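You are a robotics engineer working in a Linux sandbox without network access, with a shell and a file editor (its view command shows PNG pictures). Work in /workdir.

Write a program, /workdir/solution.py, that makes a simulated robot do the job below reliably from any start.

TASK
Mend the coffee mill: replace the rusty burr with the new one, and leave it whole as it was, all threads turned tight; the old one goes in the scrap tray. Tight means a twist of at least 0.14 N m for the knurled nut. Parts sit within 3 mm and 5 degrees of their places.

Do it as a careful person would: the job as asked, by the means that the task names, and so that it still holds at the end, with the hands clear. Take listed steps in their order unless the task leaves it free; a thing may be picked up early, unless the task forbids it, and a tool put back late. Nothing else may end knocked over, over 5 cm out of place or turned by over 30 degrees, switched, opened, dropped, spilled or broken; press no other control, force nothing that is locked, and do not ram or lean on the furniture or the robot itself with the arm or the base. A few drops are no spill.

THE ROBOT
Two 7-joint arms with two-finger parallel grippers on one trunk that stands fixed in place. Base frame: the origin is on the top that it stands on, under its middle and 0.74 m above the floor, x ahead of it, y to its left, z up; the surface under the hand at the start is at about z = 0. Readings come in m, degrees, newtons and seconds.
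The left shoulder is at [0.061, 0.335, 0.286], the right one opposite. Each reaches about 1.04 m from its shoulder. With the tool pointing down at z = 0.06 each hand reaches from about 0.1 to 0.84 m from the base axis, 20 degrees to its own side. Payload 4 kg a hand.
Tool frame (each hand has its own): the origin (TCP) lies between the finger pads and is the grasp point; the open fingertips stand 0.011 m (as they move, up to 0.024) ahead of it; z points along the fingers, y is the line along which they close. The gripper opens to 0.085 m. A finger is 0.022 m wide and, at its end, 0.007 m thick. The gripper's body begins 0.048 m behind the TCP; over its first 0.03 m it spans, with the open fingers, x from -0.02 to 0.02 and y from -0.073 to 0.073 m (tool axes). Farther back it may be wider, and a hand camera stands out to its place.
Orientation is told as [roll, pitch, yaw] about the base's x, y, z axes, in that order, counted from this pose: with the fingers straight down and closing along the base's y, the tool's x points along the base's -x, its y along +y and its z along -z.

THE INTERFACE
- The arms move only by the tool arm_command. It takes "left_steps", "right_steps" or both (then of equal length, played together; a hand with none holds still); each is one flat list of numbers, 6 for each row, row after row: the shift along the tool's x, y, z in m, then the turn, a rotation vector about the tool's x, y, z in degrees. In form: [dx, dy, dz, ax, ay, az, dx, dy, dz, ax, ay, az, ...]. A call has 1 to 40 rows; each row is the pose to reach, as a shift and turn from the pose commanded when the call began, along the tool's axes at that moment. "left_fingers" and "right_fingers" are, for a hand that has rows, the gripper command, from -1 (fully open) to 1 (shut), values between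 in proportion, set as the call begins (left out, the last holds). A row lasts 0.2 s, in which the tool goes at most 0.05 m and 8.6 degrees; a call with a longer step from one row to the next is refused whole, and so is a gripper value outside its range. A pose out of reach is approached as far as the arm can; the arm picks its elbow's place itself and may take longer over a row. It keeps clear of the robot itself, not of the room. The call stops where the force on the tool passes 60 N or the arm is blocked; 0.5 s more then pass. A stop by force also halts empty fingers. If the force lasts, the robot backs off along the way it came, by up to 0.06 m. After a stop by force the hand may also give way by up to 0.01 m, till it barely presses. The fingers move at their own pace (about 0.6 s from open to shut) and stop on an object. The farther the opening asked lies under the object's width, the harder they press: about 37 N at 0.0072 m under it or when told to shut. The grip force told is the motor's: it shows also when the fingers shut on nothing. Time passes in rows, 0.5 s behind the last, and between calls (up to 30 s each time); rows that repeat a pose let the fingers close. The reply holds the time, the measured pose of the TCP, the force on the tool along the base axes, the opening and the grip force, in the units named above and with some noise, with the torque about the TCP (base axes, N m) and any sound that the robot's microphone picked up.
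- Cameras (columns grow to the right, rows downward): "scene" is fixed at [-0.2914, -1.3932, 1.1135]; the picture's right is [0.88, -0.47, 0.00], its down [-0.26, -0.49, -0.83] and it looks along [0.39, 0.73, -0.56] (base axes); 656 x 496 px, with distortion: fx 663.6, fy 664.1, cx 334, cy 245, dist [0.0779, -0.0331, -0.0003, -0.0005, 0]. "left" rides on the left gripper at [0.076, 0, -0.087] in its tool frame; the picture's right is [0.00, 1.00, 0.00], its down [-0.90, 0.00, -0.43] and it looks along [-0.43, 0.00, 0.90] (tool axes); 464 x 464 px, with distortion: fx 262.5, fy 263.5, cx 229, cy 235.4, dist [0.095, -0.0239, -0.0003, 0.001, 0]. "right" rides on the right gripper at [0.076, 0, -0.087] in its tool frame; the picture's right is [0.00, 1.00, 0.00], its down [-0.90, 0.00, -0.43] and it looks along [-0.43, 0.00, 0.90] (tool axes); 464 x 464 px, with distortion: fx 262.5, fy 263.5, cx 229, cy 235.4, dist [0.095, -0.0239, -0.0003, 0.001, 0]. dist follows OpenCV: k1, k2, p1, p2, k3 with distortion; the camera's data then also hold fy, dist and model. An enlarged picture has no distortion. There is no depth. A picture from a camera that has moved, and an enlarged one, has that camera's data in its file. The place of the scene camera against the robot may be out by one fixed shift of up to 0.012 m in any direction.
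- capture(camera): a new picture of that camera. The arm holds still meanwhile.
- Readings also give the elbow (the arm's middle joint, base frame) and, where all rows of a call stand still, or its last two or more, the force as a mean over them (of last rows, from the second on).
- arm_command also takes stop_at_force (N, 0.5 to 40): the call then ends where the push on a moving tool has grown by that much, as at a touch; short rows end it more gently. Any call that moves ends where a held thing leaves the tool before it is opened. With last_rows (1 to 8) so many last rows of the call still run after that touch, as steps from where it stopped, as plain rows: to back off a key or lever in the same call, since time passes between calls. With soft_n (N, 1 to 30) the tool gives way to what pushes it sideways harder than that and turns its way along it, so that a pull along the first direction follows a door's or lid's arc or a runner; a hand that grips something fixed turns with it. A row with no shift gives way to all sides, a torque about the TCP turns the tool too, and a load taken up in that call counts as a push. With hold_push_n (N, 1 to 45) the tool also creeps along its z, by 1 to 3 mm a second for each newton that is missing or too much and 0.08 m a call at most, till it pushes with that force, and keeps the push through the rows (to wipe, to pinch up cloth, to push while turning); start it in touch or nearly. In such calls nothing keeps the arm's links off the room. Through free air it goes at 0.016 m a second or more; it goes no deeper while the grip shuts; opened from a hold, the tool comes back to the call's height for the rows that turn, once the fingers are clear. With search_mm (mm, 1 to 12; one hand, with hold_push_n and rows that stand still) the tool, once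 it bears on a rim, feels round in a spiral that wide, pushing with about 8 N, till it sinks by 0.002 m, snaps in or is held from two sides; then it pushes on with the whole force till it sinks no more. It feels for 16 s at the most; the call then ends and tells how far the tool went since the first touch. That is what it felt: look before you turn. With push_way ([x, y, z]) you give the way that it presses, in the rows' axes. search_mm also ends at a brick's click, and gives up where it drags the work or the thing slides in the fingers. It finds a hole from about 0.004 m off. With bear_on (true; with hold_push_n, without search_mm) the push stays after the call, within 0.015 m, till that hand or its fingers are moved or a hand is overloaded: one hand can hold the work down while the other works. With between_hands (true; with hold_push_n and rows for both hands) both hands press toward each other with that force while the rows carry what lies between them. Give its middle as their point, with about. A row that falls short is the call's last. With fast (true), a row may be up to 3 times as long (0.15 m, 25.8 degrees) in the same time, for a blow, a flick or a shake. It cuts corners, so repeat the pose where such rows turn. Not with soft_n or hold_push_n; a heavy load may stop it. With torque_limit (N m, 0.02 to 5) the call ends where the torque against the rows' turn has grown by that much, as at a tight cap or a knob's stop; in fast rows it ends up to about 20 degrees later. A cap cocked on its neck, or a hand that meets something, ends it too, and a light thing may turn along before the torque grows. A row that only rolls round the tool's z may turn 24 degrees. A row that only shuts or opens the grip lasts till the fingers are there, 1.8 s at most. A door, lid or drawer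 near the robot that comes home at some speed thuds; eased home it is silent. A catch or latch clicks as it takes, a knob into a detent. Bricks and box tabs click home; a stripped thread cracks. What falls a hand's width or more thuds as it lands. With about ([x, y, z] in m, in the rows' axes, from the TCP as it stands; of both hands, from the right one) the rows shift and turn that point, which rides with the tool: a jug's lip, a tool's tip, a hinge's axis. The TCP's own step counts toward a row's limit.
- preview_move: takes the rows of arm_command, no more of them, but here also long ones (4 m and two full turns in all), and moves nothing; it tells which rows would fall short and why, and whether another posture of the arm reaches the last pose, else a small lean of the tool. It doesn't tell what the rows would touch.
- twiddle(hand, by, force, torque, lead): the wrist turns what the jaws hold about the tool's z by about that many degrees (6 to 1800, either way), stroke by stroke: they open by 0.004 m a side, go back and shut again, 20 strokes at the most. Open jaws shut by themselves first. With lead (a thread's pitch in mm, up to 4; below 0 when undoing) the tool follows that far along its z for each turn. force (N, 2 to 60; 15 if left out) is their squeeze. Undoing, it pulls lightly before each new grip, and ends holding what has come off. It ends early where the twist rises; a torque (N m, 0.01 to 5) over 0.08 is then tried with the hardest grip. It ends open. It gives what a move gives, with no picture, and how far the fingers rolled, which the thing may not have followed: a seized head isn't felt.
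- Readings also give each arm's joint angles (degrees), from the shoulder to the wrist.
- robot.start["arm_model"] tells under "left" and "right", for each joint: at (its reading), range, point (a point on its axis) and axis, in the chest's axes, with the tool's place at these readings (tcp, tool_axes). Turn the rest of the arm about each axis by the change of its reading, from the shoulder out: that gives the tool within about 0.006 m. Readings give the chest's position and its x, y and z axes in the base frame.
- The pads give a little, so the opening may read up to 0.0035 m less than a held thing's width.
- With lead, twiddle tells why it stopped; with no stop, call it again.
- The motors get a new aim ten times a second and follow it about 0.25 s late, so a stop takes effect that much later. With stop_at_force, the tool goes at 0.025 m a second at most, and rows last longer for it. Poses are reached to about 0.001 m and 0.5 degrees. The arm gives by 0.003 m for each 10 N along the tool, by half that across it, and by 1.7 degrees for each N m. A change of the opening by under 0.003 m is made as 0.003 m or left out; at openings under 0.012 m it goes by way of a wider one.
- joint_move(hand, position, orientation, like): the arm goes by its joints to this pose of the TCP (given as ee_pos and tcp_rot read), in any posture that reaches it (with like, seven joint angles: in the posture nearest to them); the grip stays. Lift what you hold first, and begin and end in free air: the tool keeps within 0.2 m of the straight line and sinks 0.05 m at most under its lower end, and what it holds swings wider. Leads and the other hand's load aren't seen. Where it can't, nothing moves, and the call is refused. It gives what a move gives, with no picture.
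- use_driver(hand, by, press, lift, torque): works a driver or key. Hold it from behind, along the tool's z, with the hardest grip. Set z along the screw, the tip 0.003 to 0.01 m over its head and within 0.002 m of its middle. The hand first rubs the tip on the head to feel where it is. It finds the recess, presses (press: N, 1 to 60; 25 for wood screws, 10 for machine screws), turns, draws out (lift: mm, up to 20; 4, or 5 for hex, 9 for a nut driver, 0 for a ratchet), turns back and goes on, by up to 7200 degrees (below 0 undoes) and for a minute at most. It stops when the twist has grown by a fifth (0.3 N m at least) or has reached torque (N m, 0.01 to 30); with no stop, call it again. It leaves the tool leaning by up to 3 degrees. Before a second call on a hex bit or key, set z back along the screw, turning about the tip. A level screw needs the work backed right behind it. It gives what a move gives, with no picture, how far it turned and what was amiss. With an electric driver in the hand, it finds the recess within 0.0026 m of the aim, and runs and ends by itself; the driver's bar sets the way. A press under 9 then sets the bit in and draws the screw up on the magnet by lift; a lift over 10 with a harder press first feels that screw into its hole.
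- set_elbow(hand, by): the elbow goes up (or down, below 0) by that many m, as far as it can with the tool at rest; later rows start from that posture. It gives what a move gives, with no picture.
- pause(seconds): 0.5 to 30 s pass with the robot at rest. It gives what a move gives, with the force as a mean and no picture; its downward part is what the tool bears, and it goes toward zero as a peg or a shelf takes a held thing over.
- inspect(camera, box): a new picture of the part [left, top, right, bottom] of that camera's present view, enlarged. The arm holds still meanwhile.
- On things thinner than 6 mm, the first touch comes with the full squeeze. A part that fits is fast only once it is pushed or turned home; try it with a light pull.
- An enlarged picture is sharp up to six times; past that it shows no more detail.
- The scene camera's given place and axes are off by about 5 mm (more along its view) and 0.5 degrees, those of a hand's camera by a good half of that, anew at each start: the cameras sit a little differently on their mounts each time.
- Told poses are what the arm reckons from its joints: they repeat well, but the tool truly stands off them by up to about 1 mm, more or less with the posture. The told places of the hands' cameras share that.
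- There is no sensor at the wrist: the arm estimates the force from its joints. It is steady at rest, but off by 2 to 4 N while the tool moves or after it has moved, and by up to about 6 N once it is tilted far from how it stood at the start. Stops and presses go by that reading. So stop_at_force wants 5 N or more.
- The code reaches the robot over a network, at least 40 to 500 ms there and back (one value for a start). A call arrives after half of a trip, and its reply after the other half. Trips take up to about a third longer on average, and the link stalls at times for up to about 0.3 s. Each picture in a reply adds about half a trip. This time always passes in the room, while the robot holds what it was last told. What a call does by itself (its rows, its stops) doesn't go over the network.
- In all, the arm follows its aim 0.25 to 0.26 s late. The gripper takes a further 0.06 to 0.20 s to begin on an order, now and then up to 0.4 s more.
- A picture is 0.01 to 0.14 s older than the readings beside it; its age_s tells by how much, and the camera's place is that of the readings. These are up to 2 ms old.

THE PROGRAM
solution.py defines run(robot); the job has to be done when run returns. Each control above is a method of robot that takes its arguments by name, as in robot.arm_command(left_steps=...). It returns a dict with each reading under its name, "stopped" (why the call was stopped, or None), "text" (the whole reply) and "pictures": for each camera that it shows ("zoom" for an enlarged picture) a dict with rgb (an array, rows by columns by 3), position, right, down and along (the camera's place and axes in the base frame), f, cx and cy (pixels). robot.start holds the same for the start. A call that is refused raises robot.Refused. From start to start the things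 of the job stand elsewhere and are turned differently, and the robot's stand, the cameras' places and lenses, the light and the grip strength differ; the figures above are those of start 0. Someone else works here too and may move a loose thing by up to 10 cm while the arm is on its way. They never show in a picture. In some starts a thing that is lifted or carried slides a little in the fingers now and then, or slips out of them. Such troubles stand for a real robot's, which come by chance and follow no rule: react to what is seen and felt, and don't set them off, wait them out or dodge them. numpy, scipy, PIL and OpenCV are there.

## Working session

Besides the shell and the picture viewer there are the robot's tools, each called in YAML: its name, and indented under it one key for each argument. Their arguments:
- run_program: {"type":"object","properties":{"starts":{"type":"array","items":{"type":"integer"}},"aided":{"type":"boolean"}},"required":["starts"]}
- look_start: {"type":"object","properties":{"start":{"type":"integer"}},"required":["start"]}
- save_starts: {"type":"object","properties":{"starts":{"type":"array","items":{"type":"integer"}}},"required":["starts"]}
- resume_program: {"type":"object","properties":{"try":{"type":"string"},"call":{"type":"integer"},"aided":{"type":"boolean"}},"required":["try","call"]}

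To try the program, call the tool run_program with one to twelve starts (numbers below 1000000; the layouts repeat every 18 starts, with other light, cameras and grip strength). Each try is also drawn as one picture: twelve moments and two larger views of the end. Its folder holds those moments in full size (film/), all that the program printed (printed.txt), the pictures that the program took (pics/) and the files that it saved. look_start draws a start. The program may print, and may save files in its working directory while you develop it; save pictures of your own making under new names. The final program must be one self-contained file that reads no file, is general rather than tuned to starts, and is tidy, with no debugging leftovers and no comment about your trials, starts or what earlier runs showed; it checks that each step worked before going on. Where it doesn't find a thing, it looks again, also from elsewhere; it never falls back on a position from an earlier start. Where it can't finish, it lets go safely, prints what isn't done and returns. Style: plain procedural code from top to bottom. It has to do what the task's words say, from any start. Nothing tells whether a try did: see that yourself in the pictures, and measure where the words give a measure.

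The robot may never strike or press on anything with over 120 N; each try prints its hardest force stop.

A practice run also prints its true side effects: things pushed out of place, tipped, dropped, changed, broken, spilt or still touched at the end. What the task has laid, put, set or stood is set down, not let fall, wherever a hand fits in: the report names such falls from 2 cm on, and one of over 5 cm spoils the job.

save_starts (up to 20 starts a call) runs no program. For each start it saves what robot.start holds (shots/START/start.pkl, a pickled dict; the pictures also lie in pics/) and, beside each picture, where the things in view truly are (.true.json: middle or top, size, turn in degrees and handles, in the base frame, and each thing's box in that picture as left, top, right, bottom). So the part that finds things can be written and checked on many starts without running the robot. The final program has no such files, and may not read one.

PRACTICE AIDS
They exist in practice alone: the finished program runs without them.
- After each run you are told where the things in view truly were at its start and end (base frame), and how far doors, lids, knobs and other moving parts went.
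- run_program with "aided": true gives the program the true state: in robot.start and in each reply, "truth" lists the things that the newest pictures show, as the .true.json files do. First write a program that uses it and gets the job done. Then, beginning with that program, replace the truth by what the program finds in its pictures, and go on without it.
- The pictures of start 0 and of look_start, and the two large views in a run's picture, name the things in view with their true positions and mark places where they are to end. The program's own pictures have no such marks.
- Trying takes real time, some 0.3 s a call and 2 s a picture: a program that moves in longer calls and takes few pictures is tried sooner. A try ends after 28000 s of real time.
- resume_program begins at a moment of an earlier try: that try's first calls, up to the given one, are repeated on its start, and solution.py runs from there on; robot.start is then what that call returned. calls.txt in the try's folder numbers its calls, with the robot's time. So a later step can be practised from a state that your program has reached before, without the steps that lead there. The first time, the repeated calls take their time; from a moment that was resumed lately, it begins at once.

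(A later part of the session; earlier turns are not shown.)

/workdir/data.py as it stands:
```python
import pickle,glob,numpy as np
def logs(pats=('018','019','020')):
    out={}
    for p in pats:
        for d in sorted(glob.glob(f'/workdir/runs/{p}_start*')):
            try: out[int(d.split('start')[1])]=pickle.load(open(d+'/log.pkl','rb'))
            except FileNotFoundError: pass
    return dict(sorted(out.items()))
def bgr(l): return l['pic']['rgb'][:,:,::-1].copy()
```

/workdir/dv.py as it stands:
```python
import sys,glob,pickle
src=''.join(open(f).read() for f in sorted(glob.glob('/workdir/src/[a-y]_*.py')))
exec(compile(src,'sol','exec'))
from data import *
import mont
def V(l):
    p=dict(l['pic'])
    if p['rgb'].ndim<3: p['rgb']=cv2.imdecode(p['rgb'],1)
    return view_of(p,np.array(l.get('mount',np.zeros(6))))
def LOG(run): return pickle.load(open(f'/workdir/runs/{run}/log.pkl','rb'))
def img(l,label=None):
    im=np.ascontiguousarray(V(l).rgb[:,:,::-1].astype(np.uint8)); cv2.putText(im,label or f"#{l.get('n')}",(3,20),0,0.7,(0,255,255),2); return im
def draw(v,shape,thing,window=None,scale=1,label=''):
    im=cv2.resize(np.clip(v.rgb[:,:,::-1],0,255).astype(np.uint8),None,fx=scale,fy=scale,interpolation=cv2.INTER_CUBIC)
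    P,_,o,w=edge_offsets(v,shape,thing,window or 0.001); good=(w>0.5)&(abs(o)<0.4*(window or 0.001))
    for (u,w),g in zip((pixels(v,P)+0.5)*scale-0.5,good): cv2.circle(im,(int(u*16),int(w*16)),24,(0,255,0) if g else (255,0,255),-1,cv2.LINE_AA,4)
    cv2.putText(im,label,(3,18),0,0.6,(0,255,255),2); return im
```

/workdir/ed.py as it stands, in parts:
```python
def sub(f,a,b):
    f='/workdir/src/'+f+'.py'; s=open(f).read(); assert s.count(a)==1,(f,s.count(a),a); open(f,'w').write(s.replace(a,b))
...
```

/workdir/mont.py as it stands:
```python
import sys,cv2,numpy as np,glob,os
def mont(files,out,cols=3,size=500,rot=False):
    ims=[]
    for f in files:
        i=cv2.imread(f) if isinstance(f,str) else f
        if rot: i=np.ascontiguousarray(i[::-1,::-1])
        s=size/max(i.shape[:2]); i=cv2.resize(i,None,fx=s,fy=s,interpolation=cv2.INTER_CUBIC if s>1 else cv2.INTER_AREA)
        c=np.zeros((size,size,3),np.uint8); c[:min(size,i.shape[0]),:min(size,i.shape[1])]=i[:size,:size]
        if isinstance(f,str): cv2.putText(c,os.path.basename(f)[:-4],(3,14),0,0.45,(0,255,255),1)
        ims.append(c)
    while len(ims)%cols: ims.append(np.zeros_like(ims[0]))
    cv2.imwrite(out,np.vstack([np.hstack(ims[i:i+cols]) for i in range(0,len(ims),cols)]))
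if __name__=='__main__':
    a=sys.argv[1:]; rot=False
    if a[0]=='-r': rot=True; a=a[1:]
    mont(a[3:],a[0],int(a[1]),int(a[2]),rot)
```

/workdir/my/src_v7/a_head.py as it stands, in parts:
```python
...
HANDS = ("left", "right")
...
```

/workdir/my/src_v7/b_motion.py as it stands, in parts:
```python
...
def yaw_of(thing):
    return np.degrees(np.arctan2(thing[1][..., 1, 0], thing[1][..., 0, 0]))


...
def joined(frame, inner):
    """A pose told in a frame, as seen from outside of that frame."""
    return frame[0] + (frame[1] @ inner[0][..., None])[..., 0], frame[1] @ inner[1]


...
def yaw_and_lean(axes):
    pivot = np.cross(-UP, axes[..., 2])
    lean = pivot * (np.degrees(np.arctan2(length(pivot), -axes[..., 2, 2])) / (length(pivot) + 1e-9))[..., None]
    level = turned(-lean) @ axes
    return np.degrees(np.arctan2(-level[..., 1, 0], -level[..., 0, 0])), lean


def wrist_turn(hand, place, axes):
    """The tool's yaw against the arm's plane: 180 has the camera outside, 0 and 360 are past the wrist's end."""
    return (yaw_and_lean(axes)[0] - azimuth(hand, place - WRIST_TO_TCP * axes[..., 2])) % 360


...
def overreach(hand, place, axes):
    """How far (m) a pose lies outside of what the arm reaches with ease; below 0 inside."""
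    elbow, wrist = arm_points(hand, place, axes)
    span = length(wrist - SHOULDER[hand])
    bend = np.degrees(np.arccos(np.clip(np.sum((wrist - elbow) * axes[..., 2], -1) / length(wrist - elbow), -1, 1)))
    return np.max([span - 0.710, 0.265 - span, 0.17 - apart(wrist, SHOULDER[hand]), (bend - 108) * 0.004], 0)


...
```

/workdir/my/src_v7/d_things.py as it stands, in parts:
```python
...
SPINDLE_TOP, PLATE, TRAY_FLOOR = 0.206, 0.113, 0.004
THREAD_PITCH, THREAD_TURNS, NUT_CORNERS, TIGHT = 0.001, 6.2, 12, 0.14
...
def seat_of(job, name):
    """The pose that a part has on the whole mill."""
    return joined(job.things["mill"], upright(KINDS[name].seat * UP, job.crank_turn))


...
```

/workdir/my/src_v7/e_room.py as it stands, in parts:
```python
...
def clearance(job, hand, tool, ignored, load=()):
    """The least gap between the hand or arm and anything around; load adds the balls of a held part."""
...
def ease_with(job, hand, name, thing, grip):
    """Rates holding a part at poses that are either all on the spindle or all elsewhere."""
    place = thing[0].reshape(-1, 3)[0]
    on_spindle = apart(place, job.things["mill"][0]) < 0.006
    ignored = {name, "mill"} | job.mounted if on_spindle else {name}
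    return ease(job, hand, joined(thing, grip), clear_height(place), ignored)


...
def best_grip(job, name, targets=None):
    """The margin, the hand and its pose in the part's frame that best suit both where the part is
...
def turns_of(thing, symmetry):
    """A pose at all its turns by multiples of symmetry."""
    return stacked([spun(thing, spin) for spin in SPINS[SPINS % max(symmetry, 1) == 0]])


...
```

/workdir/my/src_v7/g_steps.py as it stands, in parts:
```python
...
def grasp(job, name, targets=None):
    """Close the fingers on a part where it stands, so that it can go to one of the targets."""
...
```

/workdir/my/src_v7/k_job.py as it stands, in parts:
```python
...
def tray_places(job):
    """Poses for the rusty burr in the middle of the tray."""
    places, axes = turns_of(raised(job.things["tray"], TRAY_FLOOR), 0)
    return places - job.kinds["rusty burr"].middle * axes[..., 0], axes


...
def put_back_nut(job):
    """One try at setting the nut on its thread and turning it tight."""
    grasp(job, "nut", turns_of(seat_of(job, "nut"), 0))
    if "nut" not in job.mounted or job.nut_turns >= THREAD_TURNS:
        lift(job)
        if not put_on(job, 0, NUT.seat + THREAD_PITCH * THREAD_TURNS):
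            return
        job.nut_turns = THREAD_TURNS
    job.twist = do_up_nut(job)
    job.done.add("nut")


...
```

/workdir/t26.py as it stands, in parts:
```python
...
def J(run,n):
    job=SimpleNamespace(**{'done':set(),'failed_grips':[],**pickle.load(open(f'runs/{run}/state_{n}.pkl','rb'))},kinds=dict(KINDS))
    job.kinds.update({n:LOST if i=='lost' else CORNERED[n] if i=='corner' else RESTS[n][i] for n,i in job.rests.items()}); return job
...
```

```bash
cd /workdir && cat src/h_fallen.py src/z_dev.py; cat f.sh tr.sh
```

```text
# ---------------------------------------------------------------- parts that have fallen

def newly_covered(job, name, before):
    """Take an earlier overview anew. Returns the places at which something unknown has since covered the table."""
    take_turn(job, before.hand)
    travel(job, job.hand, *before.tool)
    now, cells = snapshot(job, job.hand), level_grid(CHART_MIDDLE, CHART_REACH, 0.005, 0.005)
    shown = past_the_fingers(now)
    for other in loose_parts(job, name):
        spots = pixels(now, placed(job.kinds[other].hull, job.things[other])[:, :3])
        cv2.fillConvexPoly(shown, cv2.convexHull(spots.astype(np.int32)), 0)
    shown = sampled(cv2.erode(shown, np.ones((7, 7))), pixels(now, cells)) > 0.5
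    table = np.median(np.dstack(tints(before))[bare_table(before) > 0], 0)
    old, new = (sampled(np.dstack(tints(view)), pixels(view, cells)) for view in (before, now))
    covered = shown & (length(old - table) < 0.6 * length(table)) & (length(new - old) > 0.45 * length(table))
    patches, count = ndimage.label(ndimage.binary_opening(covered, np.ones((2, 2))))
    return [at(cells[patches == index + 1].mean(0), 0) for index in range(count) if np.sum(patches == index + 1) > 7]


def places_to_search(job, name):
    """One after another: where a part was lost, the tray and the mill's plate if they are near, and what has been
    newly covered on the table, going by the nearest overviews first."""
    near = job.things[name][0]
    ledges = [at(job.things["tray"][0], TRAY_FLOOR)]
    if "hopper" not in job.mounted:
        ledges.append(at(job.things["mill"][0], PLATE))
    visited = [near] + [place for place in ledges if apart(place, near) < 0.2]
    yield from visited
    for before in sorted(job.overviews, key=lambda view: apart(view.position + 0.4 * view.axes[:, 2], near)):
        if ease(job, before.hand, before.tool) > -0.01 and bare_table(before).any():
            for place in sorted(newly_covered(job, name, before), key=lambda place: apart(place, near)):
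                if min(length(place - other) for other in visited) > 0.02:
                    visited.append(place)
                    yield place


def views_of(job, place, radius):
    """Plain and enlarged pictures of a place, from all the sides to which a hand can get."""
    preferred = best_hand(job, [place])
    take_turn(job, max(HANDS, key=lambda hand: min(len(viewpoints(job, hand, place)), 2) + 0.5 * (hand == preferred)))
    set_fingers(job, FULL_OPENING)
    plain, enlarged = [], []
    for tool in viewpoints(job, job.hand, place) or [pose(job, job.hand)]:
        travel(job, job.hand, *tool, height=LOOK_Z)
        plain.append(snapshot(job, job.hand))
        enlarged.append(close_up(job, job.hand, ring(radius, 0.01, 12), upright(place, 0), 0.0))
    return plain, enlarged


def shows_knob(view, crank):
    """Whether the pale knob of a crank at this pose shows above its dark arm."""
    points = placed(np.vstack([ring(0.003, 0.036, 3, x=KNOB_X - 0.003), ring(0.004, 0.0045, 3, x=0.03)]), crank)[:, :3]
    knob, arm = np.median(sampled(view.rgb, pixels(view, points.reshape(2, 3, 3)))[..., 0], 1)
    return knob > 1.7 * arm


def best_rest(job, name, views, place):
    """The share of edges found, the kind and the pose of that rest of a part which best fits two views of a place."""
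    rests = [(0.0, None, None)]
    for kind in [KINDS[name]] + RESTS[name]:
        starts = [matches(view, kind.edges, kind.symmetry, place, 0.04 + kind.middle, 0.0015, 2) for view in views]
        for start in sum(starts, []):
            fits = [fitted([view], kind.edges, start, ON_THE_LEVEL, (0.003, 0.0015, 0.001)) for view in views]
            fits.sort(key=lambda fit: -fit[1])
            thing = upright(at(fits[0][0][0], place[2]), yaw_of(fits[0][0]))
            if kind is CRANK and not any(shows_knob(view, thing) for view in views):
                continue
            if fits[0][1] > FOUND and is_vacant(job, name, thing[0]):
                rests.append((np.mean([share for _, share in fits[:2]]), kind, thing))
    return max(rests, key=lambda rest: rest[0])


def is_on_spindle(job, name):
    """Look whether a lost part sits on the spindle, at whatever height, and keep its pose if so."""
    kind, fits = KINDS[name], []
    middle = at(job.things["mill"][0], kind.seat + kind.columns[0][3] / 2)
    plain, views = views_of(job, middle, kind.radius + kind.middle + 0.02)
    find(job, "mill")
    axis = job.things["mill"][0]
    for z in np.linspace(kind.seat, min(kind.entry, kind.seat + 0.012), 4):
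        start = matches(views[0], kind.edges, kind.symmetry, at(axis, z), 0.002, 0.001, 1)[0]
        fits.append(fitted(views, kind.edges, start, (0.001, 0.001, 0.01, 0.02, 0.02, 10), (0.003, 0.0015, 0.001)))
    thing, share = max(fits, key=lambda fit: fit[1])
    if share > SURE:
        job.kinds[name], job.things[name], job.glance = kind, turned_least(job, name, kind, thing), plain[0]
        job.mounted.add(name)
    return share > SURE


def empty_hopper(job, name):
    """Tip the hopper low over the table, so that a part in its bowl rolls out, and stand it aside."""
    if "crank" in job.mounted:
        take_off(job, "crank")
    grasp(job, "hopper")
    lift(job)
    places, cost = parking_places(job, "hopper", job.things["mill"][0])
    tipping = ORIGIN, turned((105, 0, 0))
    room = ease(job, job.hand, joined(joined(raised(places, 0.048), job.grip), tipping), 0, {"hopper"})
    carry_to_table(job, places, cost - 2 * room, 0.048)
    tool = pose(job, job.hand)
    move(job, job.hand, *joined(tool, tipping), rest=4)
    move(job, job.hand, *tool)
    job.tried.add("bowl")
    note_loss(job, name, tool[0])
    park(job)


def search(job, name):
    """Find a lost part and how it lies. Failing that, move a part on which it may lean, or tip it out of the hopper."""
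    near, size = job.things[name][0], max(kind.radius for kind in RESTS[name])
    if apart(near, job.things["mill"][0]) < 0.2 and is_on_spindle(job, name):
        return
    fits, props = [], []
    for place in places_to_search(job, name):
        plain, enlarged = views_of(job, place, size + 0.045)
        fits.append((*best_rest(job, name, enlarged, place), plain[0]))
        if fits[-1][0] > SURE:
            break
        props += [other for other in loose_parts(job, name) if other not in job.done | job.tried
                  and is_upright(job, other) and apart(job.things[other][0], place) < KINDS[other].radius + 0.04]
    share, kind, thing, glance = max(fits, key=lambda fit: fit[0])
    if share > FOUND:
        job.kinds[name], job.things[name], job.glance = kind, turned_least(job, name, kind, thing), glance
    elif props:
        job.tried.add(props[0])
        take_off(job, props[0])
    elif name in ("nut", "crank") and apart(near, job.things["hopper"][0]) < 0.15 and "bowl" not in job.tried:
        empty_hopper(job, name)
    elif not is_on_spindle(job, name):
        raise Unfinished(f"the {name} is nowhere to be seen")


def is_cramped(job, name, margin=0.0):
    return name not in job.mounted and job.kinds[name] is not LOST and best_grip(job, name)[0] < margin


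def find_again(job, name):
    """Find a lost part, and stand aside those others that keep the hands from it;
    one on which it may be lying is moved only if nothing else helps."""
    search(job, name)
    if name in CORNERED and is_upright(job, name) and is_cramped(job, name):
        job.kinds[name] = CORNERED[name]
    for other in sorted(set(loose_parts(job, name)) - job.done):
        if is_upright(job, other) and is_cramped(job, name):
            hulls = [placed(job.kinds[part].hull, job.things[part])[:, :2] for part in (name, other)]
            gap = spatial.distance.cdist(*hulls).min()
            if gap < 0.09 and is_cramped(job, name, 0.0 if gap > 0.01 else TIGHTEST):
                take_off(job, other)


def lay_handy(job, name):
    """Take a fallen part out of a tight corner, and lay it down as it lay where there is room to turn it over."""
    kind = job.kinds[name]
    grasp(job, name)
    lift(job)
    places, cost = parking_places(job, name, job.things[name][0], 7)
    room = np.min([ease_with(job, job.hand, name, (ends[0][:, None], ends[1][:, None]), kind.grips)
                   for ends in (places, joined(places, kind.righted))], 0).max(-1)
    lower(job, joined(carry_to_table(job, places, cost - 2 * room), job.grip))


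def turn_over(job, name):
    """Take a fallen part, turn it toward the upright, and let it settle on a free place."""
    kind, found = job.kinds[name], job.things[name]
    if not kind.symmetry:
        job.things[name] = max((spun(found, spin) for spin in SPINS),
                               key=lambda thing: ease_with(job, job.hand, name, thing, kind.grips).max())
    places, cost = parking_places(job, name, found[0], 7)
    targets = joined(places, kind.righted)
    if best_grip(job, name, targets)[0] < 0:
        lay_handy(job, name)
    else:
        grasp(job, name, targets)
        lift(job)
        tool = joined(carry_to_table(job, targets, cost), job.grip)
        lower(job, raised(tool, max(0.002 - fingertips_low(tool, kind.width + FINGER_PLAY), 0)))
    place, job.held = held_pose(job)[0], None
    if name == "hopper":        # its bowl overhangs the fingers, so they leave on the level
        set_fingers(job, FULL_OPENING)
        tool = pose(job, job.hand)
        move(job, job.hand, tool[0] - 0.08 * at(tool[1][:, 2], 0), step=0.02)
    draw_back(job, kind.width)
    note_loss(job, name, place)


# ---------------------------------------------------------------- dev
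import pickle, traceback, time, sys
INJECT=0; SEED=0
DEV=SimpleNamespace(depth=0,truth={},job=None,log=[],last=None,tag='',calls=0,states=0,rng=None,first=None)
def trace(*a):
    with open('trace.txt','a') as f: print('  '*DEV.depth+' '.join(str(x) for x in a),file=f)
TN={'mill':'coffee mill','nut':'knurled nut','crank':'mill crank','hopper':'copper hopper','rusty burr':'rusty burr','new burr':'new burr','tray':'handmill scrap'}
def fmt(x):
    if isinstance(x,tuple) and len(x)==2 and isinstance(x[1],np.ndarray) and x[1].shape==(3,3):
        if x[1][2,2]<0:
            y,l=yaw_and_lean(x[1]); return f"T({x[0][0]*1e3:.1f},{x[0][1]*1e3:.1f},{x[0][2]*1e3:.1f} y{y:.0f} l{np.linalg.norm(l):.1f})"
        return f"P({x[0][0]*1e3:.1f},{x[0][1]*1e3:.1f},{x[0][2]*1e3:.1f} y{yaw_of(x):.1f} t{tilt_of(x):.1f})"
    if isinstance(x,(tuple,list)): return '['+' '.join(fmt(y) for y in x)+']'
    if isinstance(x,np.ndarray): return str(np.round(x,3).tolist()) if x.size<8 else 'arr'
    if isinstance(x,(float,np.floating)): return f"{x:.4f}"
    if isinstance(x,SimpleNamespace): return ''
    return str(x)[:110]
def tru(name):
    t=DEV.truth.get(TN.get(name))
    if not t: return ''
    c=t.get('centre',t.get('top')); return f" | true {c[0]*1e3:.0f},{c[1]*1e3:.0f} z{t.get('foot_top_z')} y{t.get('yaw')} t{t.get('tilt')}"
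def state(job):
    h=job.hand
    if not h: return f" t={job.reply['t']}"
    r=job.reply
    return f" t={r['t']} {h[0]} {fmt(pose(job,h))} F{r[h+'_contact_force']} o{r[h+'_opening']} g{r[h+'_finger_force']} el{r[h+'_elbow'][2]:.2f}"
def wrap(name,head=False,st=True,truth=False):
    f=globals()[name]
    def g(*a,**k):
        if head: trace('>',name,fmt(a[1:])); DEV.depth+=1
        if name in('closer_look','height_of','check_hold','calibrate'): DEV.tag=(name,)+tuple(x for x in a[1:] if isinstance(x,str))
        try: r=f(*a,**k)
        except Exception as e:
            if not isinstance(e,Unfinished) and not hasattr(e,'shown'): e.shown=1; trace(traceback.format_exc())
            trace('!',name,repr(e)); raise
        finally:
            if head: DEV.depth-=1
        job=DEV.job
        nm=[x for x in a[1:] if isinstance(x,str) and x in TN]+[job.held or ('mill' if name=='calibrate' else 'nut')]
        trace('<' if head else '.',name,'' if head else fmt(a[1:]),'->',fmt(r),state(job) if st else '',tru(nm[0]) if truth else '')
        return r
    g.__name__=name; globals()[name]=g
for n in ('find_things','take_off','scrap_rusty_burr','put_back','put_back_nut','check_mill','grasp','put_on','park','identify','do_up_nut','undo_nut'): wrap(n,True)
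for n in ('lower','stroke','crest_twist','release','travel'): wrap(n)
for n in ('closer_look','height_of','calibrate','check_hold'): wrap(n,st=False,truth=True)
_hold_fit=hold_fit
def hold_fit(*a):
    r=_hold_fit(*a); trace('  hold',fmt(r)); return r
wrap("carry")
_fitted=fitted
def fitted(views,shape,thing,slack,windows,mount_slack=None):
    r=_fitted(views,shape,thing,slack,windows,mount_slack)
    if DEV.tag and DEV.tag[0] in('calibrate',): trace('  fit',fmt(r),np.round(rotvec_of(r[0][1]),1),np.round(views[0].mount*[1e3,1e3,1e3,1,1,1],1) if mount_slack else '')
    return r
_play=play
def play(job,hand,path,gap=None,**o):
    if INJECT and job.held and not o and gap is None and len(path)>3 and sys._getframe(1).f_code.co_name in('carry','move') and not any(f.name in('undo_nut','set_down','empty_hopper','turn_over','put_on') and (f.name!='put_on' or sys._getframe(1).f_code.co_name!='carry') for f in traceback.extract_stack()):
        if not DEV.rng: DEV.rng=np.random.default_rng(int(abs(job.robot.start['left_ee_pos'][0])*1e4)+SEED)
        for k,t in enumerate(path[:-1]):
            if length(joined(t,inverse(job.grip))[0]-job.things[job.held][0])>0.025 and DEV.rng.random()<INJECT*(2 if job.held in('nut','crank','new burr') else 0.5):
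                if k: _play(job,hand,path[:k])
                name=job.held; job.held=None
                _play(job,hand,path[k:k+2],gap=job.kinds[name].width+0.012); job.held=name; job.things[name]=held_pose(job); job.held=None
                job.reply=job.robot.pause(seconds=1); print('INJECTED',end=''); raise Lost(name)
    r=_play(job,hand,path,gap,**o)
    if r: trace('  stop:',r[:150])
    return r
class Spy:
    def __init__(s,robot): s.r=robot; s.start=robot.start; s.Refused=robot.Refused
    def __getattr__(s,n):
        def call(**k):
            DEV.calls+=1; r=getattr(s.r,n)(**k)
            for key in r:
                if 'sound' in key or 'heard' in key: trace('  SOUND',key,r[key])
            if r.get('pictures'):
                T={t['name']:t for t in r.get('truth',[])}; DEV.truth.update(T); job=DEV.job; h=k['camera']
                p=dict(list(r['pictures'].values())[0]); p['rgb']=cv2.imencode('.png',np.asarray(p['rgb'],np.uint8))[1]
                DEV.log.append(dict(n=len(DEV.log),call=n,tag=DEV.tag,hand=h,pic=p,pose=pose(job,h),opening=job.reply[h+'_opening'],mount=job.eyes[h].mount.copy(),truth={a:b for a,b in T.items() if a in TN.values()},things=dict(job.things),held=job.held,grip=job.grip,mounted=set(job.mounted),t=job.reply['t']))
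                trace(f'  #{len(DEV.log)-1}',n)
            return r
        return call
_pose=pose
def pose(job,hand):
    DEV.job=job; return _pose(job,hand)
def kind_no(n,k): return 'lost' if k is LOST else 'corner' if k is CORNERED.get(n) else 'up' if k is KINDS[n] else [x is k for x in RESTS[n]].index(True)
def save_state(job,label):
    d={k:v for k,v in vars(job).items() if k not in('robot','reply','overviews','kinds','glance')}
    d['rests']={n:kind_no(n,k) for n,k in job.kinds.items() if k is not KINDS[n]}
    pickle.dump(d,open(f'state_{DEV.calls}.pkl','wb')); trace('STATE',DEV.calls,label)
_do_step=do_step
def do_step(job,step,*a):
    save_state(job,(step.__name__,a))
    if DEV.first: f,DEV.first=DEV.first,None; return _do_step(job,f)
    if UNTIL and UNTIL(job): raise SystemExit
    return _do_step(job,step,*a)
_note_loss=note_loss
def note_loss(job,name,place):
    trace('SLIP',name,fmt(job.things[name]),state(job),job.reply['stopped']); DEV.truth.pop(TN[name],None)
    print('  from',np.round(place*1e3).astype(int),'call',DEV.calls); _note_loss(job,name,place)
_squeeze=squeeze
def squeeze(job,name):
    r=_squeeze(job,name); (r or trace('  squeeze failed',opening(job))); DEV.gript=job.reply['t']; return r
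DEV.gript=0
_search=search
def search(job,name):
    DEV.tag=('search',name)
    try: _search(job,name)
    finally:
        print('  search',name,kind_no(name,job.kinds[name]),np.round(job.things[name][0]*1e3).astype(int),tru(name))
_best_rest=best_rest
def best_rest(*a):
    r=_best_rest(*a); trace('best_rest',fmt(a[3]),'->',fmt(r[0]),fmt(r[2])); return r
for n in ('is_on_spindle','turn_over','lay_handy','empty_hopper','newly_covered'): wrap(n,n!='newly_covered')
import os
RESUME=None; UNTIL=None; ORIG=None
#RESUME_HERE
if RESUME:
    def new_job(robot):
        global RESUME
        if isinstance(RESUME,list):
            def when(r):
                import re
                for x in open(f'/workdir/{r[0]}/calls.txt'):
                    m=re.findall(r'[0-9.]+',x)
                    if m and m[0].rstrip('.')==str(r[1]): return min(abs(float(y)-robot.start['t']) for y in m[1:4] if y!='.')
            RESUME=min(RESUME,key=when)
        job=SimpleNamespace(**{'done':set(),'failed_grips':[],'tried':set(),'twist':0,**pickle.load(open(f'/workdir/{RESUME[0]}/state_{RESUME[1]}.pkl','rb'))},robot=robot,reply=robot.start,overviews=[],kinds=dict(KINDS))
        job.kinds.update({n:LOST if i=='lost' else CORNERED[n] if i=='corner' else RESTS[n][i] for n,i in getattr(job,'rests',{}).items()})
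        for l in pickle.load(open(f'/workdir/runs/{ORIG or RESUME[0][5:]}/log.pkl','rb')):
            if l['call']=='capture' and 'tray' not in l['things'] and l['opening']>0.08:
                p=dict(l['pic']); p['rgb']=cv2.imdecode(p['rgb'],1); v=view_of(p,l['mount']); v.hand,v.tool=l['hand'],l['pose']; job.overviews.append(v)
        DEV.calls=RESUME[1]; DEV.job=job; DEV.first=RESUME[2] if RESUME[2:] else None
        if 'left_ee_pos' not in job.reply: DEV.calls+=1; job.reply=robot.r.pause(seconds=0.5)
        job.glance=snapshot(job,job.hand) if job.hand else None
        return job
_run=run
def run(robot):
    t0=time.process_time()
    try: _run(Spy(robot))
    except SystemExit: pass
    finally:
        pickle.dump(DEV.log,open('log.pkl','wb')); trace('cpu',time.process_time()-t0)
#!/bin/bash
grep -v 'best_of\|\. travel\|^ *File\|^    \+[a-z~^].*[(^~]\|Traceback\|^$' runs/$1/trace.txt | sed -n "/${2:-.}/,\$p" | awk '/#[0-9]/{printf "%s ", $1; next}{print}' | sed 's/  */ /g; s/ t0.0)/)/g; s/el0.[0-9]*//' | cut -c1-200 | head -${3:-60}
#!/bin/bash
# tr.sh run [from-pattern] [n]
grep -v '#[0-9]' runs/$1/trace.txt | grep -v 'best_of\|\. travel\|closer_look \[[a-z]* mill.* 0\.[5-9][0-9]*\]' | sed -e 's/ el0\.[0-9]* *//; s/ t0\.0)/)/g; s/\(left\|right\) //; s/stopped in row/row/; s/; the commanded.*//' | awk -v p="${2:-.}" 'f||$0~p{f=1;print}' | cut -c1-170 | head -${3:-60}
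```

```bash
cd /workdir && cat runs/058_start65/printed.txt | head -40; ./f.sh 058_start65 "take_off .nut" 50 | cut -c1-200; grep -n "" runs/058_start65/calls.txt | sed -n 270,320p | cut -c1-260
```

```text
The nut is not in the fingers; looking for it.
  from [644 433 213] call 281
  search nut up [642 432 202]  | true 643,433 z[0.202, 0.22] y33.0 t0
The nut is not in the fingers; looking for it.
  from [644 433 235] call 315
  search nut up [642 431 202]  | true 643,432 z[0.202, 0.22] y23.0 t0
The nut is not in the fingers; looking for it.
  from [646 432 269] call 348
  search nut up [642 432 202]  | true 643,433 z[0.202, 0.22] y25.0 t0
The nut is not in the fingers; looking for it.
  from [643 433 231] call 388
  search nut up [642 433 203]  | true 643,434 z[0.202, 0.22] y23.0 t0
The nut is not in the fingers; looking for it.
  from [644 433 228] call 430
  search nut up [642 433 202]  | true 643,433 z[0.202, 0.22] y26.0 t0
The nut is not in the fingers; looking for it.
  from [647 433 278] call 464
  search nut up [641 434 202]  | true 643,435 z[0.202, 0.22] y26.0 t0
The nut is not in the fingers; looking for it.
  from [640 435 237] call 505
  search nut up [641 434 202]  | true 642,435 z[0.202, 0.22] y29.0 t0
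The nut is not in the fingers; looking for it.
  from [643 433 269] call 553
  search nut up [641 434 202]  | true 642,435 z[0.202, 0.22] y28.0 t0
The nut is not in the fingers; looking for it.
  from [643 434 273] call 599
  search nut up [641 433 202]  | true 642,434 z[0.202, 0.22] y29.0 t0
The nut is not in the fingers; looking for it.
  from [637 434 221] call 646
  search nut up [641 432 202]  | true 642,433 z[0.202, 0.22] y27.0 t0
Could not put on the nut and turn it tight: all tries have failed.
Could not put on the nut and turn it tight: all tries have failed.
Could not put on the nut and turn it tight: all tries have failed.
Not done: put on the nut and turn it tight; check the mill.
> take_off [nut]
 > undo_nut []
 > grasp [nut]
#23 #24 . closer_look [left mill P(641.7,432.0,0.0 y-36.4)] -> [P(642.2,432.0,0.0 y-36.5) 0.7458] | true 643,433 z[0.0, 0.206] y144.0 t0
#25 . closer_look [left nut P(642.2,432.0,196.0 y141.8)] -> [P(642.1,432.4,196.0 y141.8) 0.8871] | true 643,433 z[0.196, 0.214] y144.0 t0
#26 . closer_look [left mill P(642.2,432.0,0.0 y-36.5)] -> [P(642.3,432.2,0.0 y-36.4) 0.7083] | true 643,433 z[0.0, 0.206] y144.0 t0
#27 . closer_look [left nut P(642.2,432.5,196.0 y141.9)] -> [P(642.4,432.2,196.0 y141.9) 0.8622] | true 643,433 z[0.196, 0.214] y144.0 t0
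 . lower [T(642.4,432.2,222.0 y-168 l0.0)] -> -0.0001 t=86.0 l T(642.2,432.2,221.9 y-168 l0.2) F[1.0, -0.2, -0.4] o0.0464 g0.1  
 < grasp -> None t=87.2 l T(642.4,432.3,222.4 y-168 l0.2) F[1.0, -0.2, -0.3] o0.0273 g38.8  
 . stroke [220] -> None t=96.7 l T(642.9,432.4,223.1 y-60 l0.1) F[1.5, -0.1, 2.0] o0.0281 g38.5  
 . stroke [220] -> None t=107.8 l T(642.6,432.9,223.3 y-60 l0.1) F[2.2, 0.5, -1.0] o0.0273 g39.0  
 . stroke [220] -> None t=119.0 l T(642.8,432.7,223.2 y-60 l0.3) F[0.1, 0.8, -0.9] o0.0275 g38.9  
 . stroke [220] -> None t=129.9 l T(642.7,432.4,225.1 y-60 l0.1) F[3.5, 0.3, 1.0] o0.0281 g38.3  
 . stroke [220] -> None t=141.0 l T(642.3,433.0,225.4 y-60 l0.1) F[2.0, 3.5, 1.4] o0.0267 g38.4  
 . stroke [220] -> None t=152.2 l T(642.3,433.1,225.1 y-60 l0.1) F[1.9, 2.0, -0.7] o0.0281 g38.3  
 . stroke [220] -> None t=164.8 l T(643.0,432.1,225.5 y-60 l0.1) F[2.9, -0.6, -0.6] o0.0275 g38.8  
 . stroke [220] -> None t=176.0 l T(642.6,432.7,226.6 y-61 l0.2) F[-0.2, -1.5, -0.2] o0.0273 g38.6  
 . stroke [220] -> None t=187.1 l T(642.1,433.3,227.5 y-60 l0.3) F[3.1, 1.9, -1.1] o0.0275 g38.6  
 . stroke [220] -> None t=198.2 l T(642.4,432.1,228.1 y-60 l0.2) F[1.8, 0.5, 1.4] o0.0275 g38.9  
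 . stroke [220] -> None t=209.5 l T(642.8,432.2,228.4 y-60 l0.3) F[1.6, -0.5, -0.3] o0.0273 g38.7  
#28 . check_hold [] -> True | true 643,432 z[0.209, 0.227] y46.0 t1
 < undo_nut -> None t=211.2 l T(642.4,432.3,235.4 y-60 l0.3) F[1.4, -0.2, -2.8] o0.0273 g38.5  
#29 . check_hold [] -> True | true 643,433 z[0.238, 0.256] y46.0 t1
 > park []
 . carry [P(490.0,560.0,40.0 y-120.0)] -> True t=216.7 l T(489.4,559.1,65.5 y-70 l0.4) F[0.5, -1.7, -1.2] o0.0273 g38.7  
#30 . check_hold [] -> True | true 490,559 z[0.039, 0.057] y36.0 t0
 . lower [T(490.0,560.0,23.0 y-70 l0.0)] -> 0.0036 t=219.8 l T(490.2,559.6,26.6 y-70 l0.1) F[-1.6, -1.9, 4.5] o0.0273 g38.7  
 . release [0.0000] -> None t=222.8 l T(490.1,560.2,98.1 y-70 l0.3) F[0.4, -0.6, -1.4] o0.0464 g0.1  
#31 . closer_look [left nut P(490.1,559.6,0.0 y-120.0)] -> [P(488.8,560.0,0.0 y-120.0) 0.9265] | true 490,560 z[0.0, 0.018] y36.0 t0
 < park -> None t=222.8 l T(490.1,560.2,98.1 y-70 l0.3) F[0.4, -0.6, -1.4] o0.0464 g0.1  
< take_off -> None t=222.8 l T(490.1,560.2,98.1 y-70 l0.3) F[0.4, -0.6, -1.4] o0.0464 g0.1  
STATE 109 ('take_off', ('crank',))
> take_off [crank]
 > grasp [crank]
#32 #33 . closer_look [left mill P(642.3,432.2,0.0 y-36.4)] -> [P(641.8,431.8,0.0 y-36.4) 0.7382] | true 643,433 z[0.0, 0.206] y144.0 t0
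#34 . closer_look [left crank P(641.8,431.8,183.0 y141.8)] -> [P(641.8,432.6,183.0 y143.8) 0.9205] | true 608,459 z[0.176, 0.223] y144.0 t4
#35 . closer_look [left mill P(641.8,431.8,0.0 y-36.4)] -> [P(642.2,431.6,0.0 y-36.5) 0.6580] | true 643,433 z[0.0, 0.206] y144.0 t0
#36 . closer_look [left crank P(642.2,432.4,183.0 y143.8)] -> [P(641.9,432.4,183.0 y143.8) 0.9842] | true 608,459 z[0.176, 0.223] y144.0 t4
 . lower [T(641.9,432.4,209.0 y144 l0.0)] -> -0.0005 t=240.1 l T(641.9,432.6,208.5 y144 l0.2) F[0.3, -0.3, -0.4] o0.0423 g0.1  
 < grasp -> None t=242.5 l T(642.1,432.3,208.8 y144 l0.4) F[0.4, -0.1, 1.4] o0.0241 g39.1  
#37 . check_hold [] -> True | true 606,459 z[0.224, 0.27] y144.0 t4
 > park []
 . carry [P(588.5,162.8,40.0 y60.0)] -> True t=248.4 l T(588.2,162.2,66.5 y60 l0.3) F[0.9, -0.4, -0.9] o0.0241 g39.2  
#38 . check_hold [] -> True | true 611,200 z[0.033, 0.08] y60.0 t5
 . lower [T(588.5,162.8,23.0 y60 l0.0)] -> 0.0030 t=251.5 l T(589.7,162.7,26.0 y60 l0.7) F[0.7, -0.3, 3.9] o0.0241 g38.7  
 . release [0.0000] -> None t=254.7 l T(588.8,162.6,99.2 y60 l0.1) F[1.0, -1.0, -2.2] o0.0423 g0.1  
#39 . closer_look [left crank P(589.9,163.0,0.0 y59.9)] -> [P(588.2,161.7,0.0 y59.8) 0.9414] | true 612,200 z[0.0, 0.038] y60.0 t0
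 < park -> None t=254.7 l T(588.8,162.6,99.2 y60 l0.1) F[1.0, -1.0, -2.2] o0.0423 g0.1  
< take_off -> None t=254.7 l T(588.8,162.6,99.2 y60 l0.1) F[1.0, -1.0, -2.2] o0.0423 g0.1  
STATE 130 ('take_off', ('hopper',))
270:270 432.0 s arm_command
271:271 432.1 s inspect
272:272 432.9 s arm_command
273:273 435.5 s arm_command
274:274 436.7 s arm_command
275:275 438.2 s arm_command
276:276 438.3 s inspect
277:277 442.3 s arm_command
278:278 442.4 s inspect
279:279 442.7 s inspect
280:280 444.1 s arm_command
281:281 445.4 s arm_command
282:282 447.0 s arm_command
283:283 448.4 s arm_command
284:284 449.8 s arm_command
285:285 450.6 s arm_command
286:286 452.0 s joint_move
287:287 452.1 s capture
288:288 452.2 s inspect
289:289 457.8 s joint_move
290:290 457.8 s capture
291:291 458.0 s inspect
292:292 468.2 s joint_move
293:293 468.3 s capture
294:294 468.6 s inspect
295:295 468.8 s inspect
296:296 470.0 s arm_command
297:297 475.4 s joint_move
298:298 476.3 s arm_command
299:299 476.4 s capture
300:300 476.5 s inspect
301:301 477.0 s capture
302:302 477.5 s inspect
303:303 477.9 s inspect
304:304 479.0 s arm_command
305:305 479.1 s inspect
306:306 479.6 s capture
307:307 480.0 s inspect
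308:308 480.5 s inspect
309:309 481.0 s inspect
310:310 481.6 s inspect
311:311 482.1 s inspect
312:312 483.1 s arm_command
313:313 485.7 s arm_command
314:314 486.9 s arm_command
315:315 488.3 s arm_command
316:316 489.3 s arm_command
317:317 490.7 s arm_command
318:318 492.1 s arm_command
319:319 493.4 s joint_move
320:320 493.5 s capture
```

```bash
cd /workdir && cat ed.py && python - <<'E'
from ed import *
sub('src/k_job.py','''    """One try at setting the nut on its thread and turning it tight."""
    grasp(job, "nut", turns_of(seat_of(job, "nut"), 0))
    if "nut" not in job.mounted or job.nut_turns >= THREAD_TURNS:
''','''    """One try at setting the nut on its thread, unless it has fallen onto that, and turning it tight."""
    grasp(job, "nut", turns_of(seat_of(job, "nut"), 0))
    if "nut" not in job.mounted or job.things["nut"][0][2] > SPINDLE_TOP - 0.001:
''')
E
cat runs/058_start64/printed.txt | head -20; ls runs/058_start64 runs/058_start64/film | head -80; grep STATE runs/058_start64/trace.txt | head -12
```

```text
def sub(f,a,b):
    f='/workdir/src/'+f+'.py'; s=open(f).read(); assert s.count(a)==1,(f,s.count(a),a); open(f,'w').write(s.replace(a,b))
def cut(f,a,b,new):
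    f='/workdir/src/'+f+'.py'; s=open(f).read(); i=s.index(a); j=s.index(b,i) if b else len(s); open(f,'w').write(s[:i]+new+s[j:])
INJECTEDThe rusty burr is not in the fingers; looking for it.
  from [244 -80 182] call 170
  search rusty burr up [243 -80 114]  | true 244,-79 z[0.113, 0.195] y-54.0 t0
INJECTEDThe rusty burr is not in the fingers; looking for it.
  from [243 -80 165] call 199
  search rusty burr up [242 -80 115]  | true 243,-80 z[0.113, 0.195] y-56.0 t0
The rusty burr is not in the fingers; looking for it.
  from [ 467 -105  335] call 229
  search rusty burr 0 [389 -92   0]  | true 388,-92 z[-0.02, 0.048] y87.0 t100
The rusty burr is not in the fingers; looking for it.
  from [389 -92   0] call 255
  search rusty burr 0 [389 -92   0]  | true 388,-92 z[-0.02, 0.048] y87.0 t100
The rusty burr is not in the fingers; looking for it.
  from [389 -92   0] call 278
  search rusty burr 0 [389 -93   0]  | true 388,-92 z[-0.02, 0.048] y87.0 t100
The rusty burr is not in the fingers; looking for it.
  from [389 -93   0] call 301
  search rusty burr 0 [389 -92   0]  | true 388,-92 z[-0.02, 0.048] y87.0 t100
The rusty burr is not in the fingers; looking for it.
  from [389 -92   0] call 324
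runs/058_start64:
calls.txt
film
film.png
log.pkl
pics
printed.txt
solution.py
state_0.pkl
state_108.pkl
state_134.pkl
state_155.pkl
state_172.pkl
state_184.pkl
state_201.pkl
state_213.pkl
state_231.pkl
state_255.pkl
state_257.pkl
state_278.pkl
state_280.pkl
state_301.pkl
state_303.pkl
state_324.pkl
state_326.pkl
state_347.pkl
state_349.pkl
state_370.pkl
state_372.pkl
state_393.pkl
state_395.pkl
state_41.pkl
trace.txt

runs/058_start64/film:
00_0s.png
01_34s.png
02_87s.png
03_113s.png
04_149s.png
05_222s.png
06_282s.png
07_394s.png
08_495s.png
09_625s.png
10_881s.png
11_974s.png
STATE 0 ('find_things', ())
STATE 41 ('take_off', ('nut',))
STATE 108 ('take_off', ('crank',))
STATE 134 ('take_off', ('hopper',))
STATE 155 ('scrap_rusty_burr', ())
STATE 172 ('find_again', ('rusty burr',))
STATE 184 ('scrap_rusty_burr', ())
STATE 201 ('find_again', ('rusty burr',))
STATE 213 ('scrap_rusty_burr', ())
STATE 231 ('find_again', ('rusty burr',))
STATE 255 ('scrap_rusty_burr', ())
STATE 257 ('find_again', ('rusty burr',))Traceback (most recent call last):
  File "<stdin>", line 2, in <module>
  File "/workdir/ed.py", line 2, in sub
    f='/workdir/src/'+f+'.py'; s=open(f).read(); assert s.count(a)==1,(f,s.count(a),a); open(f,'w').write(s.replace(a,b))
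                                 ~~~~^^^
FileNotFoundError: [Errno 2] No such file or directory: '/workdir/src/src/k_job.py.py'
```

```bash
cd /workdir && python - <<'E'
from ed import *
sub('k_job','''    """One try at setting the nut on its thread and turning it tight."""
    grasp(job, "nut", turns_of(seat_of(job, "nut"), 0))
    if "nut" not in job.mounted or job.nut_turns >= THREAD_TURNS:
''','''    """One try at setting the nut on its thread, unless it has fallen onto that, and turning it tight."""
    grasp(job, "nut", turns_of(seat_of(job, "nut"), 0))
    if "nut" not in job.mounted or job.things["nut"][0][2] > SPINDLE_TOP - 0.001:
''')
E
cat t15.py t26.py; ./f.sh 058_start64 "STATE 213" 40
```

```text
# show logged pictures: run:n,n ...
from dv import *
ims=[]
for spec in sys.argv[1:]:
    run,idx=spec.split(':'); L=LOG(run); ims+=[img(L[int(i)],run[4:]+' '+i) for i in idx.split(',')]
mont.mont(ims,'my/a.png',min(len(ims),4),330)
from dv import *
def J(run,n):
    job=SimpleNamespace(**{'done':set(),'failed_grips':[],**pickle.load(open(f'runs/{run}/state_{n}.pkl','rb'))},kinds=dict(KINDS))
    job.kinds.update({n:LOST if i=='lost' else CORNERED[n] if i=='corner' else RESTS[n][i] for n,i in job.rests.items()}); return job
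if __name__=='__main__':
    job=J('051_start57',296); job.kinds['crank']=RESTS['crank'][1]; job.things['crank']=upright((0.3133,0.1249,0),-104.5)
    print(job.things['nut'][0],best_grip(job,'crank')[:2])
    job=J('051_start57',551); L=LOG('051_start57'); vs=[V(L[n]) for n in (245,247,249)]
    for kind in [CRANK]+RESTS['crank']:
        fs=[(np.round([fitted([w],kind.edges,s,ON_THE_LEVEL,(0.003,0.0015,0.001))[1] for w in vs],2),s) for v in vs for s in matches(v,kind.edges,360,np.array([0.188,0.125,0]),0.04+kind.middle,0.0015,2)]
        f=max(fs,key=lambda f:f[0].sum()); print(f[0],f[1][0],yaw_of(f[1]))
    job.kinds['crank']=kind; job.things['crank']=f[1]; print(job.things['nut'][0],best_grip(job,'crank')[:2])
STATE 213 ('scrap_rusty_burr', ())
> scrap_rusty_burr []
 > grasp [rusty burr [arr arr]]
#75 #76 . closer_look [right mill P(242.4,-79.8,0.0 y-32.2)] -> [P(242.5,-79.6,0.0 y-32.2) 0.9040] | true 243,-80 z[0.0, 0.206] y-32.0 t0
#77 . closer_look [right rusty burr P(242.1,-79.9,115.0 y-55.3)] -> [P(242.2,-79.8,115.0 y-55.8) 0.8306] | true 243,-80 z[0.113, 0.195] y-56.0 t0
#78 . closer_look [right mill P(242.5,-79.6,0.0 y-32.2)] -> [P(243.0,-79.9,0.0 y-32.2) 0.8839] | true 243,-80 z[0.0, 0.206] y-32.0 t0
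#79 . closer_look [right rusty burr P(242.7,-80.1,115.0 y-55.8)] -> [P(242.7,-80.1,115.0 y-54.6) 0.8363] | true 243,-80 z[0.113, 0.195] y-56.0 t0
 . lower [T(242.7,-80.1,180.0 y-135 l16.0)] -> 0.0003 t=459.2 r T(242.9,-79.1,180.3 y-134 l15.9) F[-0.3, 0.7, 0.5] o0.0373 g0.1  
 < grasp -> None t=460.7 r T(242.8,-79.1,180.0 y-134 l16.0) F[-1.2, 0.3, 0.0] o0.0184 g38.0  
#80 . check_hold [] -> True | true 243,-80 z[0.228, 0.311] y-68.0 t1
 SOUND heard thud
<run_path>.Lost: rusty burr
 ! carry Lost('rusty burr')
 ! scrap_rusty_burr Lost('rusty burr')
SLIP rusty burr P(467.2,-105.0,334.7 y-56.3 t0.8) t=469.4 r T(467.5,-104.6,404.6 y-136 l15.6) F[-0.7, 1.3, 0.8] o0.0 g27.1  stopped in row 10 (right hand): the held thing left the tool; the commanded 
STATE 231 ('find_again', ('rusty burr',))
#81 #82 #83 #84 #85 #86 best_rest [0.467, -0.105, 0.0] -> 0.0000 None
#87 . newly_covered [rusty burr ] -> [[0.405, -0.094, 0.0]] t=502.3 r T(281.6,-107.9,339.0 y-36 l0.3) F[-0.7, 0.8, 0.2] o0.0851 g0.1  
#88 #89 #90 #91 #92 #93 best_rest [0.405, -0.094, 0.0] -> 0.9396 P(388.7,-92.1,0.0 y174.9)
STATE 255 ('scrap_rusty_burr', ())
> scrap_rusty_burr []
 > grasp [rusty burr [arr arr]]
<run_path>.Lost: rusty burr
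 ! grasp Lost('rusty burr')
 ! scrap_rusty_burr Lost('rusty burr')
SLIP rusty burr P(388.7,-92.1,0.0 y174.9) t=529.1 r T(431.2,-130.6,339.8 y-55 l0.1) F[-1.9, 0.5, -1.4] o0.0851 g0.1  None
STATE 257 ('find_again', ('rusty burr',))
> is_on_spindle [rusty burr]
#94 #95 #96 #97 #98 #99 #100 . closer_look [right mill P(243.0,-79.9,0.0 y-32.2)] -> [P(242.1,-80.0,0.0 y-32.2) 0.9338] | true 243,-80 z[0.0, 0.206] y-32.0 t0
< is_on_spindle -> False t=561.4 r T(279.5,-105.9,339.9 y-36 l0.1) F[-1.6, 1.3, -1.0] o0.0851 g0.0  
#101 #102 #103 #104 #105 #106 best_rest [0.389, -0.092, 0.0] -> 0.9587 P(388.6,-92.1,0.0 y174.9)
STATE 278 ('scrap_rusty_burr', ())
> scrap_rusty_burr []
 > grasp [rusty burr [arr arr]]
<run_path>.Lost: rusty burr
 ! grasp Lost('rusty burr')
 ! scrap_rusty_burr Lost('rusty burr')
SLIP rusty burr P(388.6,-92.1,0.0 y174.9) t=589.7 r T(415.7,-128.0,340.1 y-54 l0.2) F[-0.6, 1.4, -1.6] o0.0851 g0.0  None
STATE 280 ('find_again', ('rusty burr',))
> is_on_spindle [rusty burr]
```

View /workdir/runs/058_start64/film/09_625s.png

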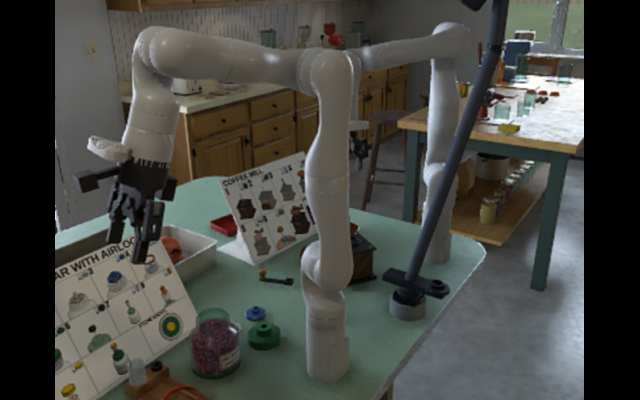

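```bash
cd /workdir && python t15.py 058_start64:87,88,90,92 && cat > t28.py <<'E'
from t26 import *
job=J('058_start64',255)
print({k:(np.round(v[0],3),round(float(yaw_of(v)))) for k,v in job.things.items()})
name='rusty burr'
for h in HANDS:
    g=job.kinds[name].grips
    here=ease_with(job,h,name,job.things[name],g); i=np.argsort(-here)[:4]
    for k in i:
        tool=joined(job.things[name],(g[0][k],g[1][k])); y,l=yaw_and_lean(tool[1])
        print(h,round(here[k],4),np.round(tool[0],3),round(y),np.round(l),'reach',np.round(-overreach(h,*tool),3),'twist',np.round(wrist_turn(h,*tool)),'clear',np.round(clearance(job,h,tool,{name}),4))
print(best_grip(job,name)[:2],best_grip(job,name,tray_places(job))[:2])
E
cat dv.py | head -20; python t28.py
```

```text
import sys,glob,pickle
src=''.join(open(f).read() for f in sorted(glob.glob('/workdir/src/[a-y]_*.py')))
exec(compile(src,'sol','exec'))
from data import *
import mont
def V(l):
    p=dict(l['pic'])
    if p['rgb'].ndim<3: p['rgb']=cv2.imdecode(p['rgb'],1)
    return view_of(p,np.array(l.get('mount',np.zeros(6))))
def LOG(run): return pickle.load(open(f'/workdir/runs/{run}/log.pkl','rb'))
def img(l,label=None):
    im=np.ascontiguousarray(V(l).rgb[:,:,::-1].astype(np.uint8)); cv2.putText(im,label or f"#{l.get('n')}",(3,20),0,0.7,(0,255,255),2); return im
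def draw(v,shape,thing,window=None,scale=1,label=''):
    im=cv2.resize(np.clip(v.rgb[:,:,::-1],0,255).astype(np.uint8),None,fx=scale,fy=scale,interpolation=cv2.INTER_CUBIC)
    P,_,o,w=edge_offsets(v,shape,thing,window or 0.001); good=(w>0.5)&(abs(o)<0.4*(window or 0.001))
    for (u,w),g in zip((pixels(v,P)+0.5)*scale-0.5,good): cv2.circle(im,(int(u*16),int(w*16)),24,(0,255,0) if g else (255,0,255),-1,cv2.LINE_AA,4)
    cv2.putText(im,label,(3,18),0,0.6,(0,255,255),2); return im
{'mill': (array([ 0.243, -0.08 ,  0.   ]), -32), 'rusty burr': (array([ 0.389, -0.092,  0.   ]), 175), 'crank': (array([0.37 , 0.065, 0.   ]), 20), 'nut': (array([0.309, 0.059, 0.   ]), -20), 'hopper': (array([ 0.369, -0.261,  0.   ]), -100), 'new burr': (array([0.218, 0.123, 0.   ]), 42), 'tray': (array([ 0.789, -0.131,  0.   ]), -10)}
left 0.0134 [ 0.389 -0.095  0.031] 175 [16. -1.  0.] reach 0.102 twist 233.0 clear 0.0145
left 0.0107 [ 0.377 -0.094  0.032] 174 [17.  6. -0.] reach 0.084 twist 230.0 clear 0.0117
left 0.0104 [ 0.365 -0.093  0.032] 174 [17.  6. -0.] reach 0.091 twist 231.0 clear 0.0114
left 0.008 [ 0.389 -0.092  0.027] 175 [ 0. -0.  0.] reach 0.169 twist 227.0 clear 0.009
right 0.0202 [ 0.377 -0.094  0.032] 174 [17.  6. -0.] reach 0.118 twist 150.0 clear 0.0208
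right 0.0196 [ 0.389 -0.095  0.031] 175 [16. -1.  0.] reach 0.093 twist 149.0 clear 0.0202
right 0.0154 [ 0.367 -0.093  0.033] 173 [18. 14. -0.] reach 0.144 twist 151.0 clear 0.0159
right 0.0108 [ 0.365 -0.093  0.032] 174 [17.  6. -0.] reach 0.108 twist 149.0 clear 0.0114
(np.float64(0.02017921623034706), 'right') (np.float64(-0.013505654112637029), 'right')
```

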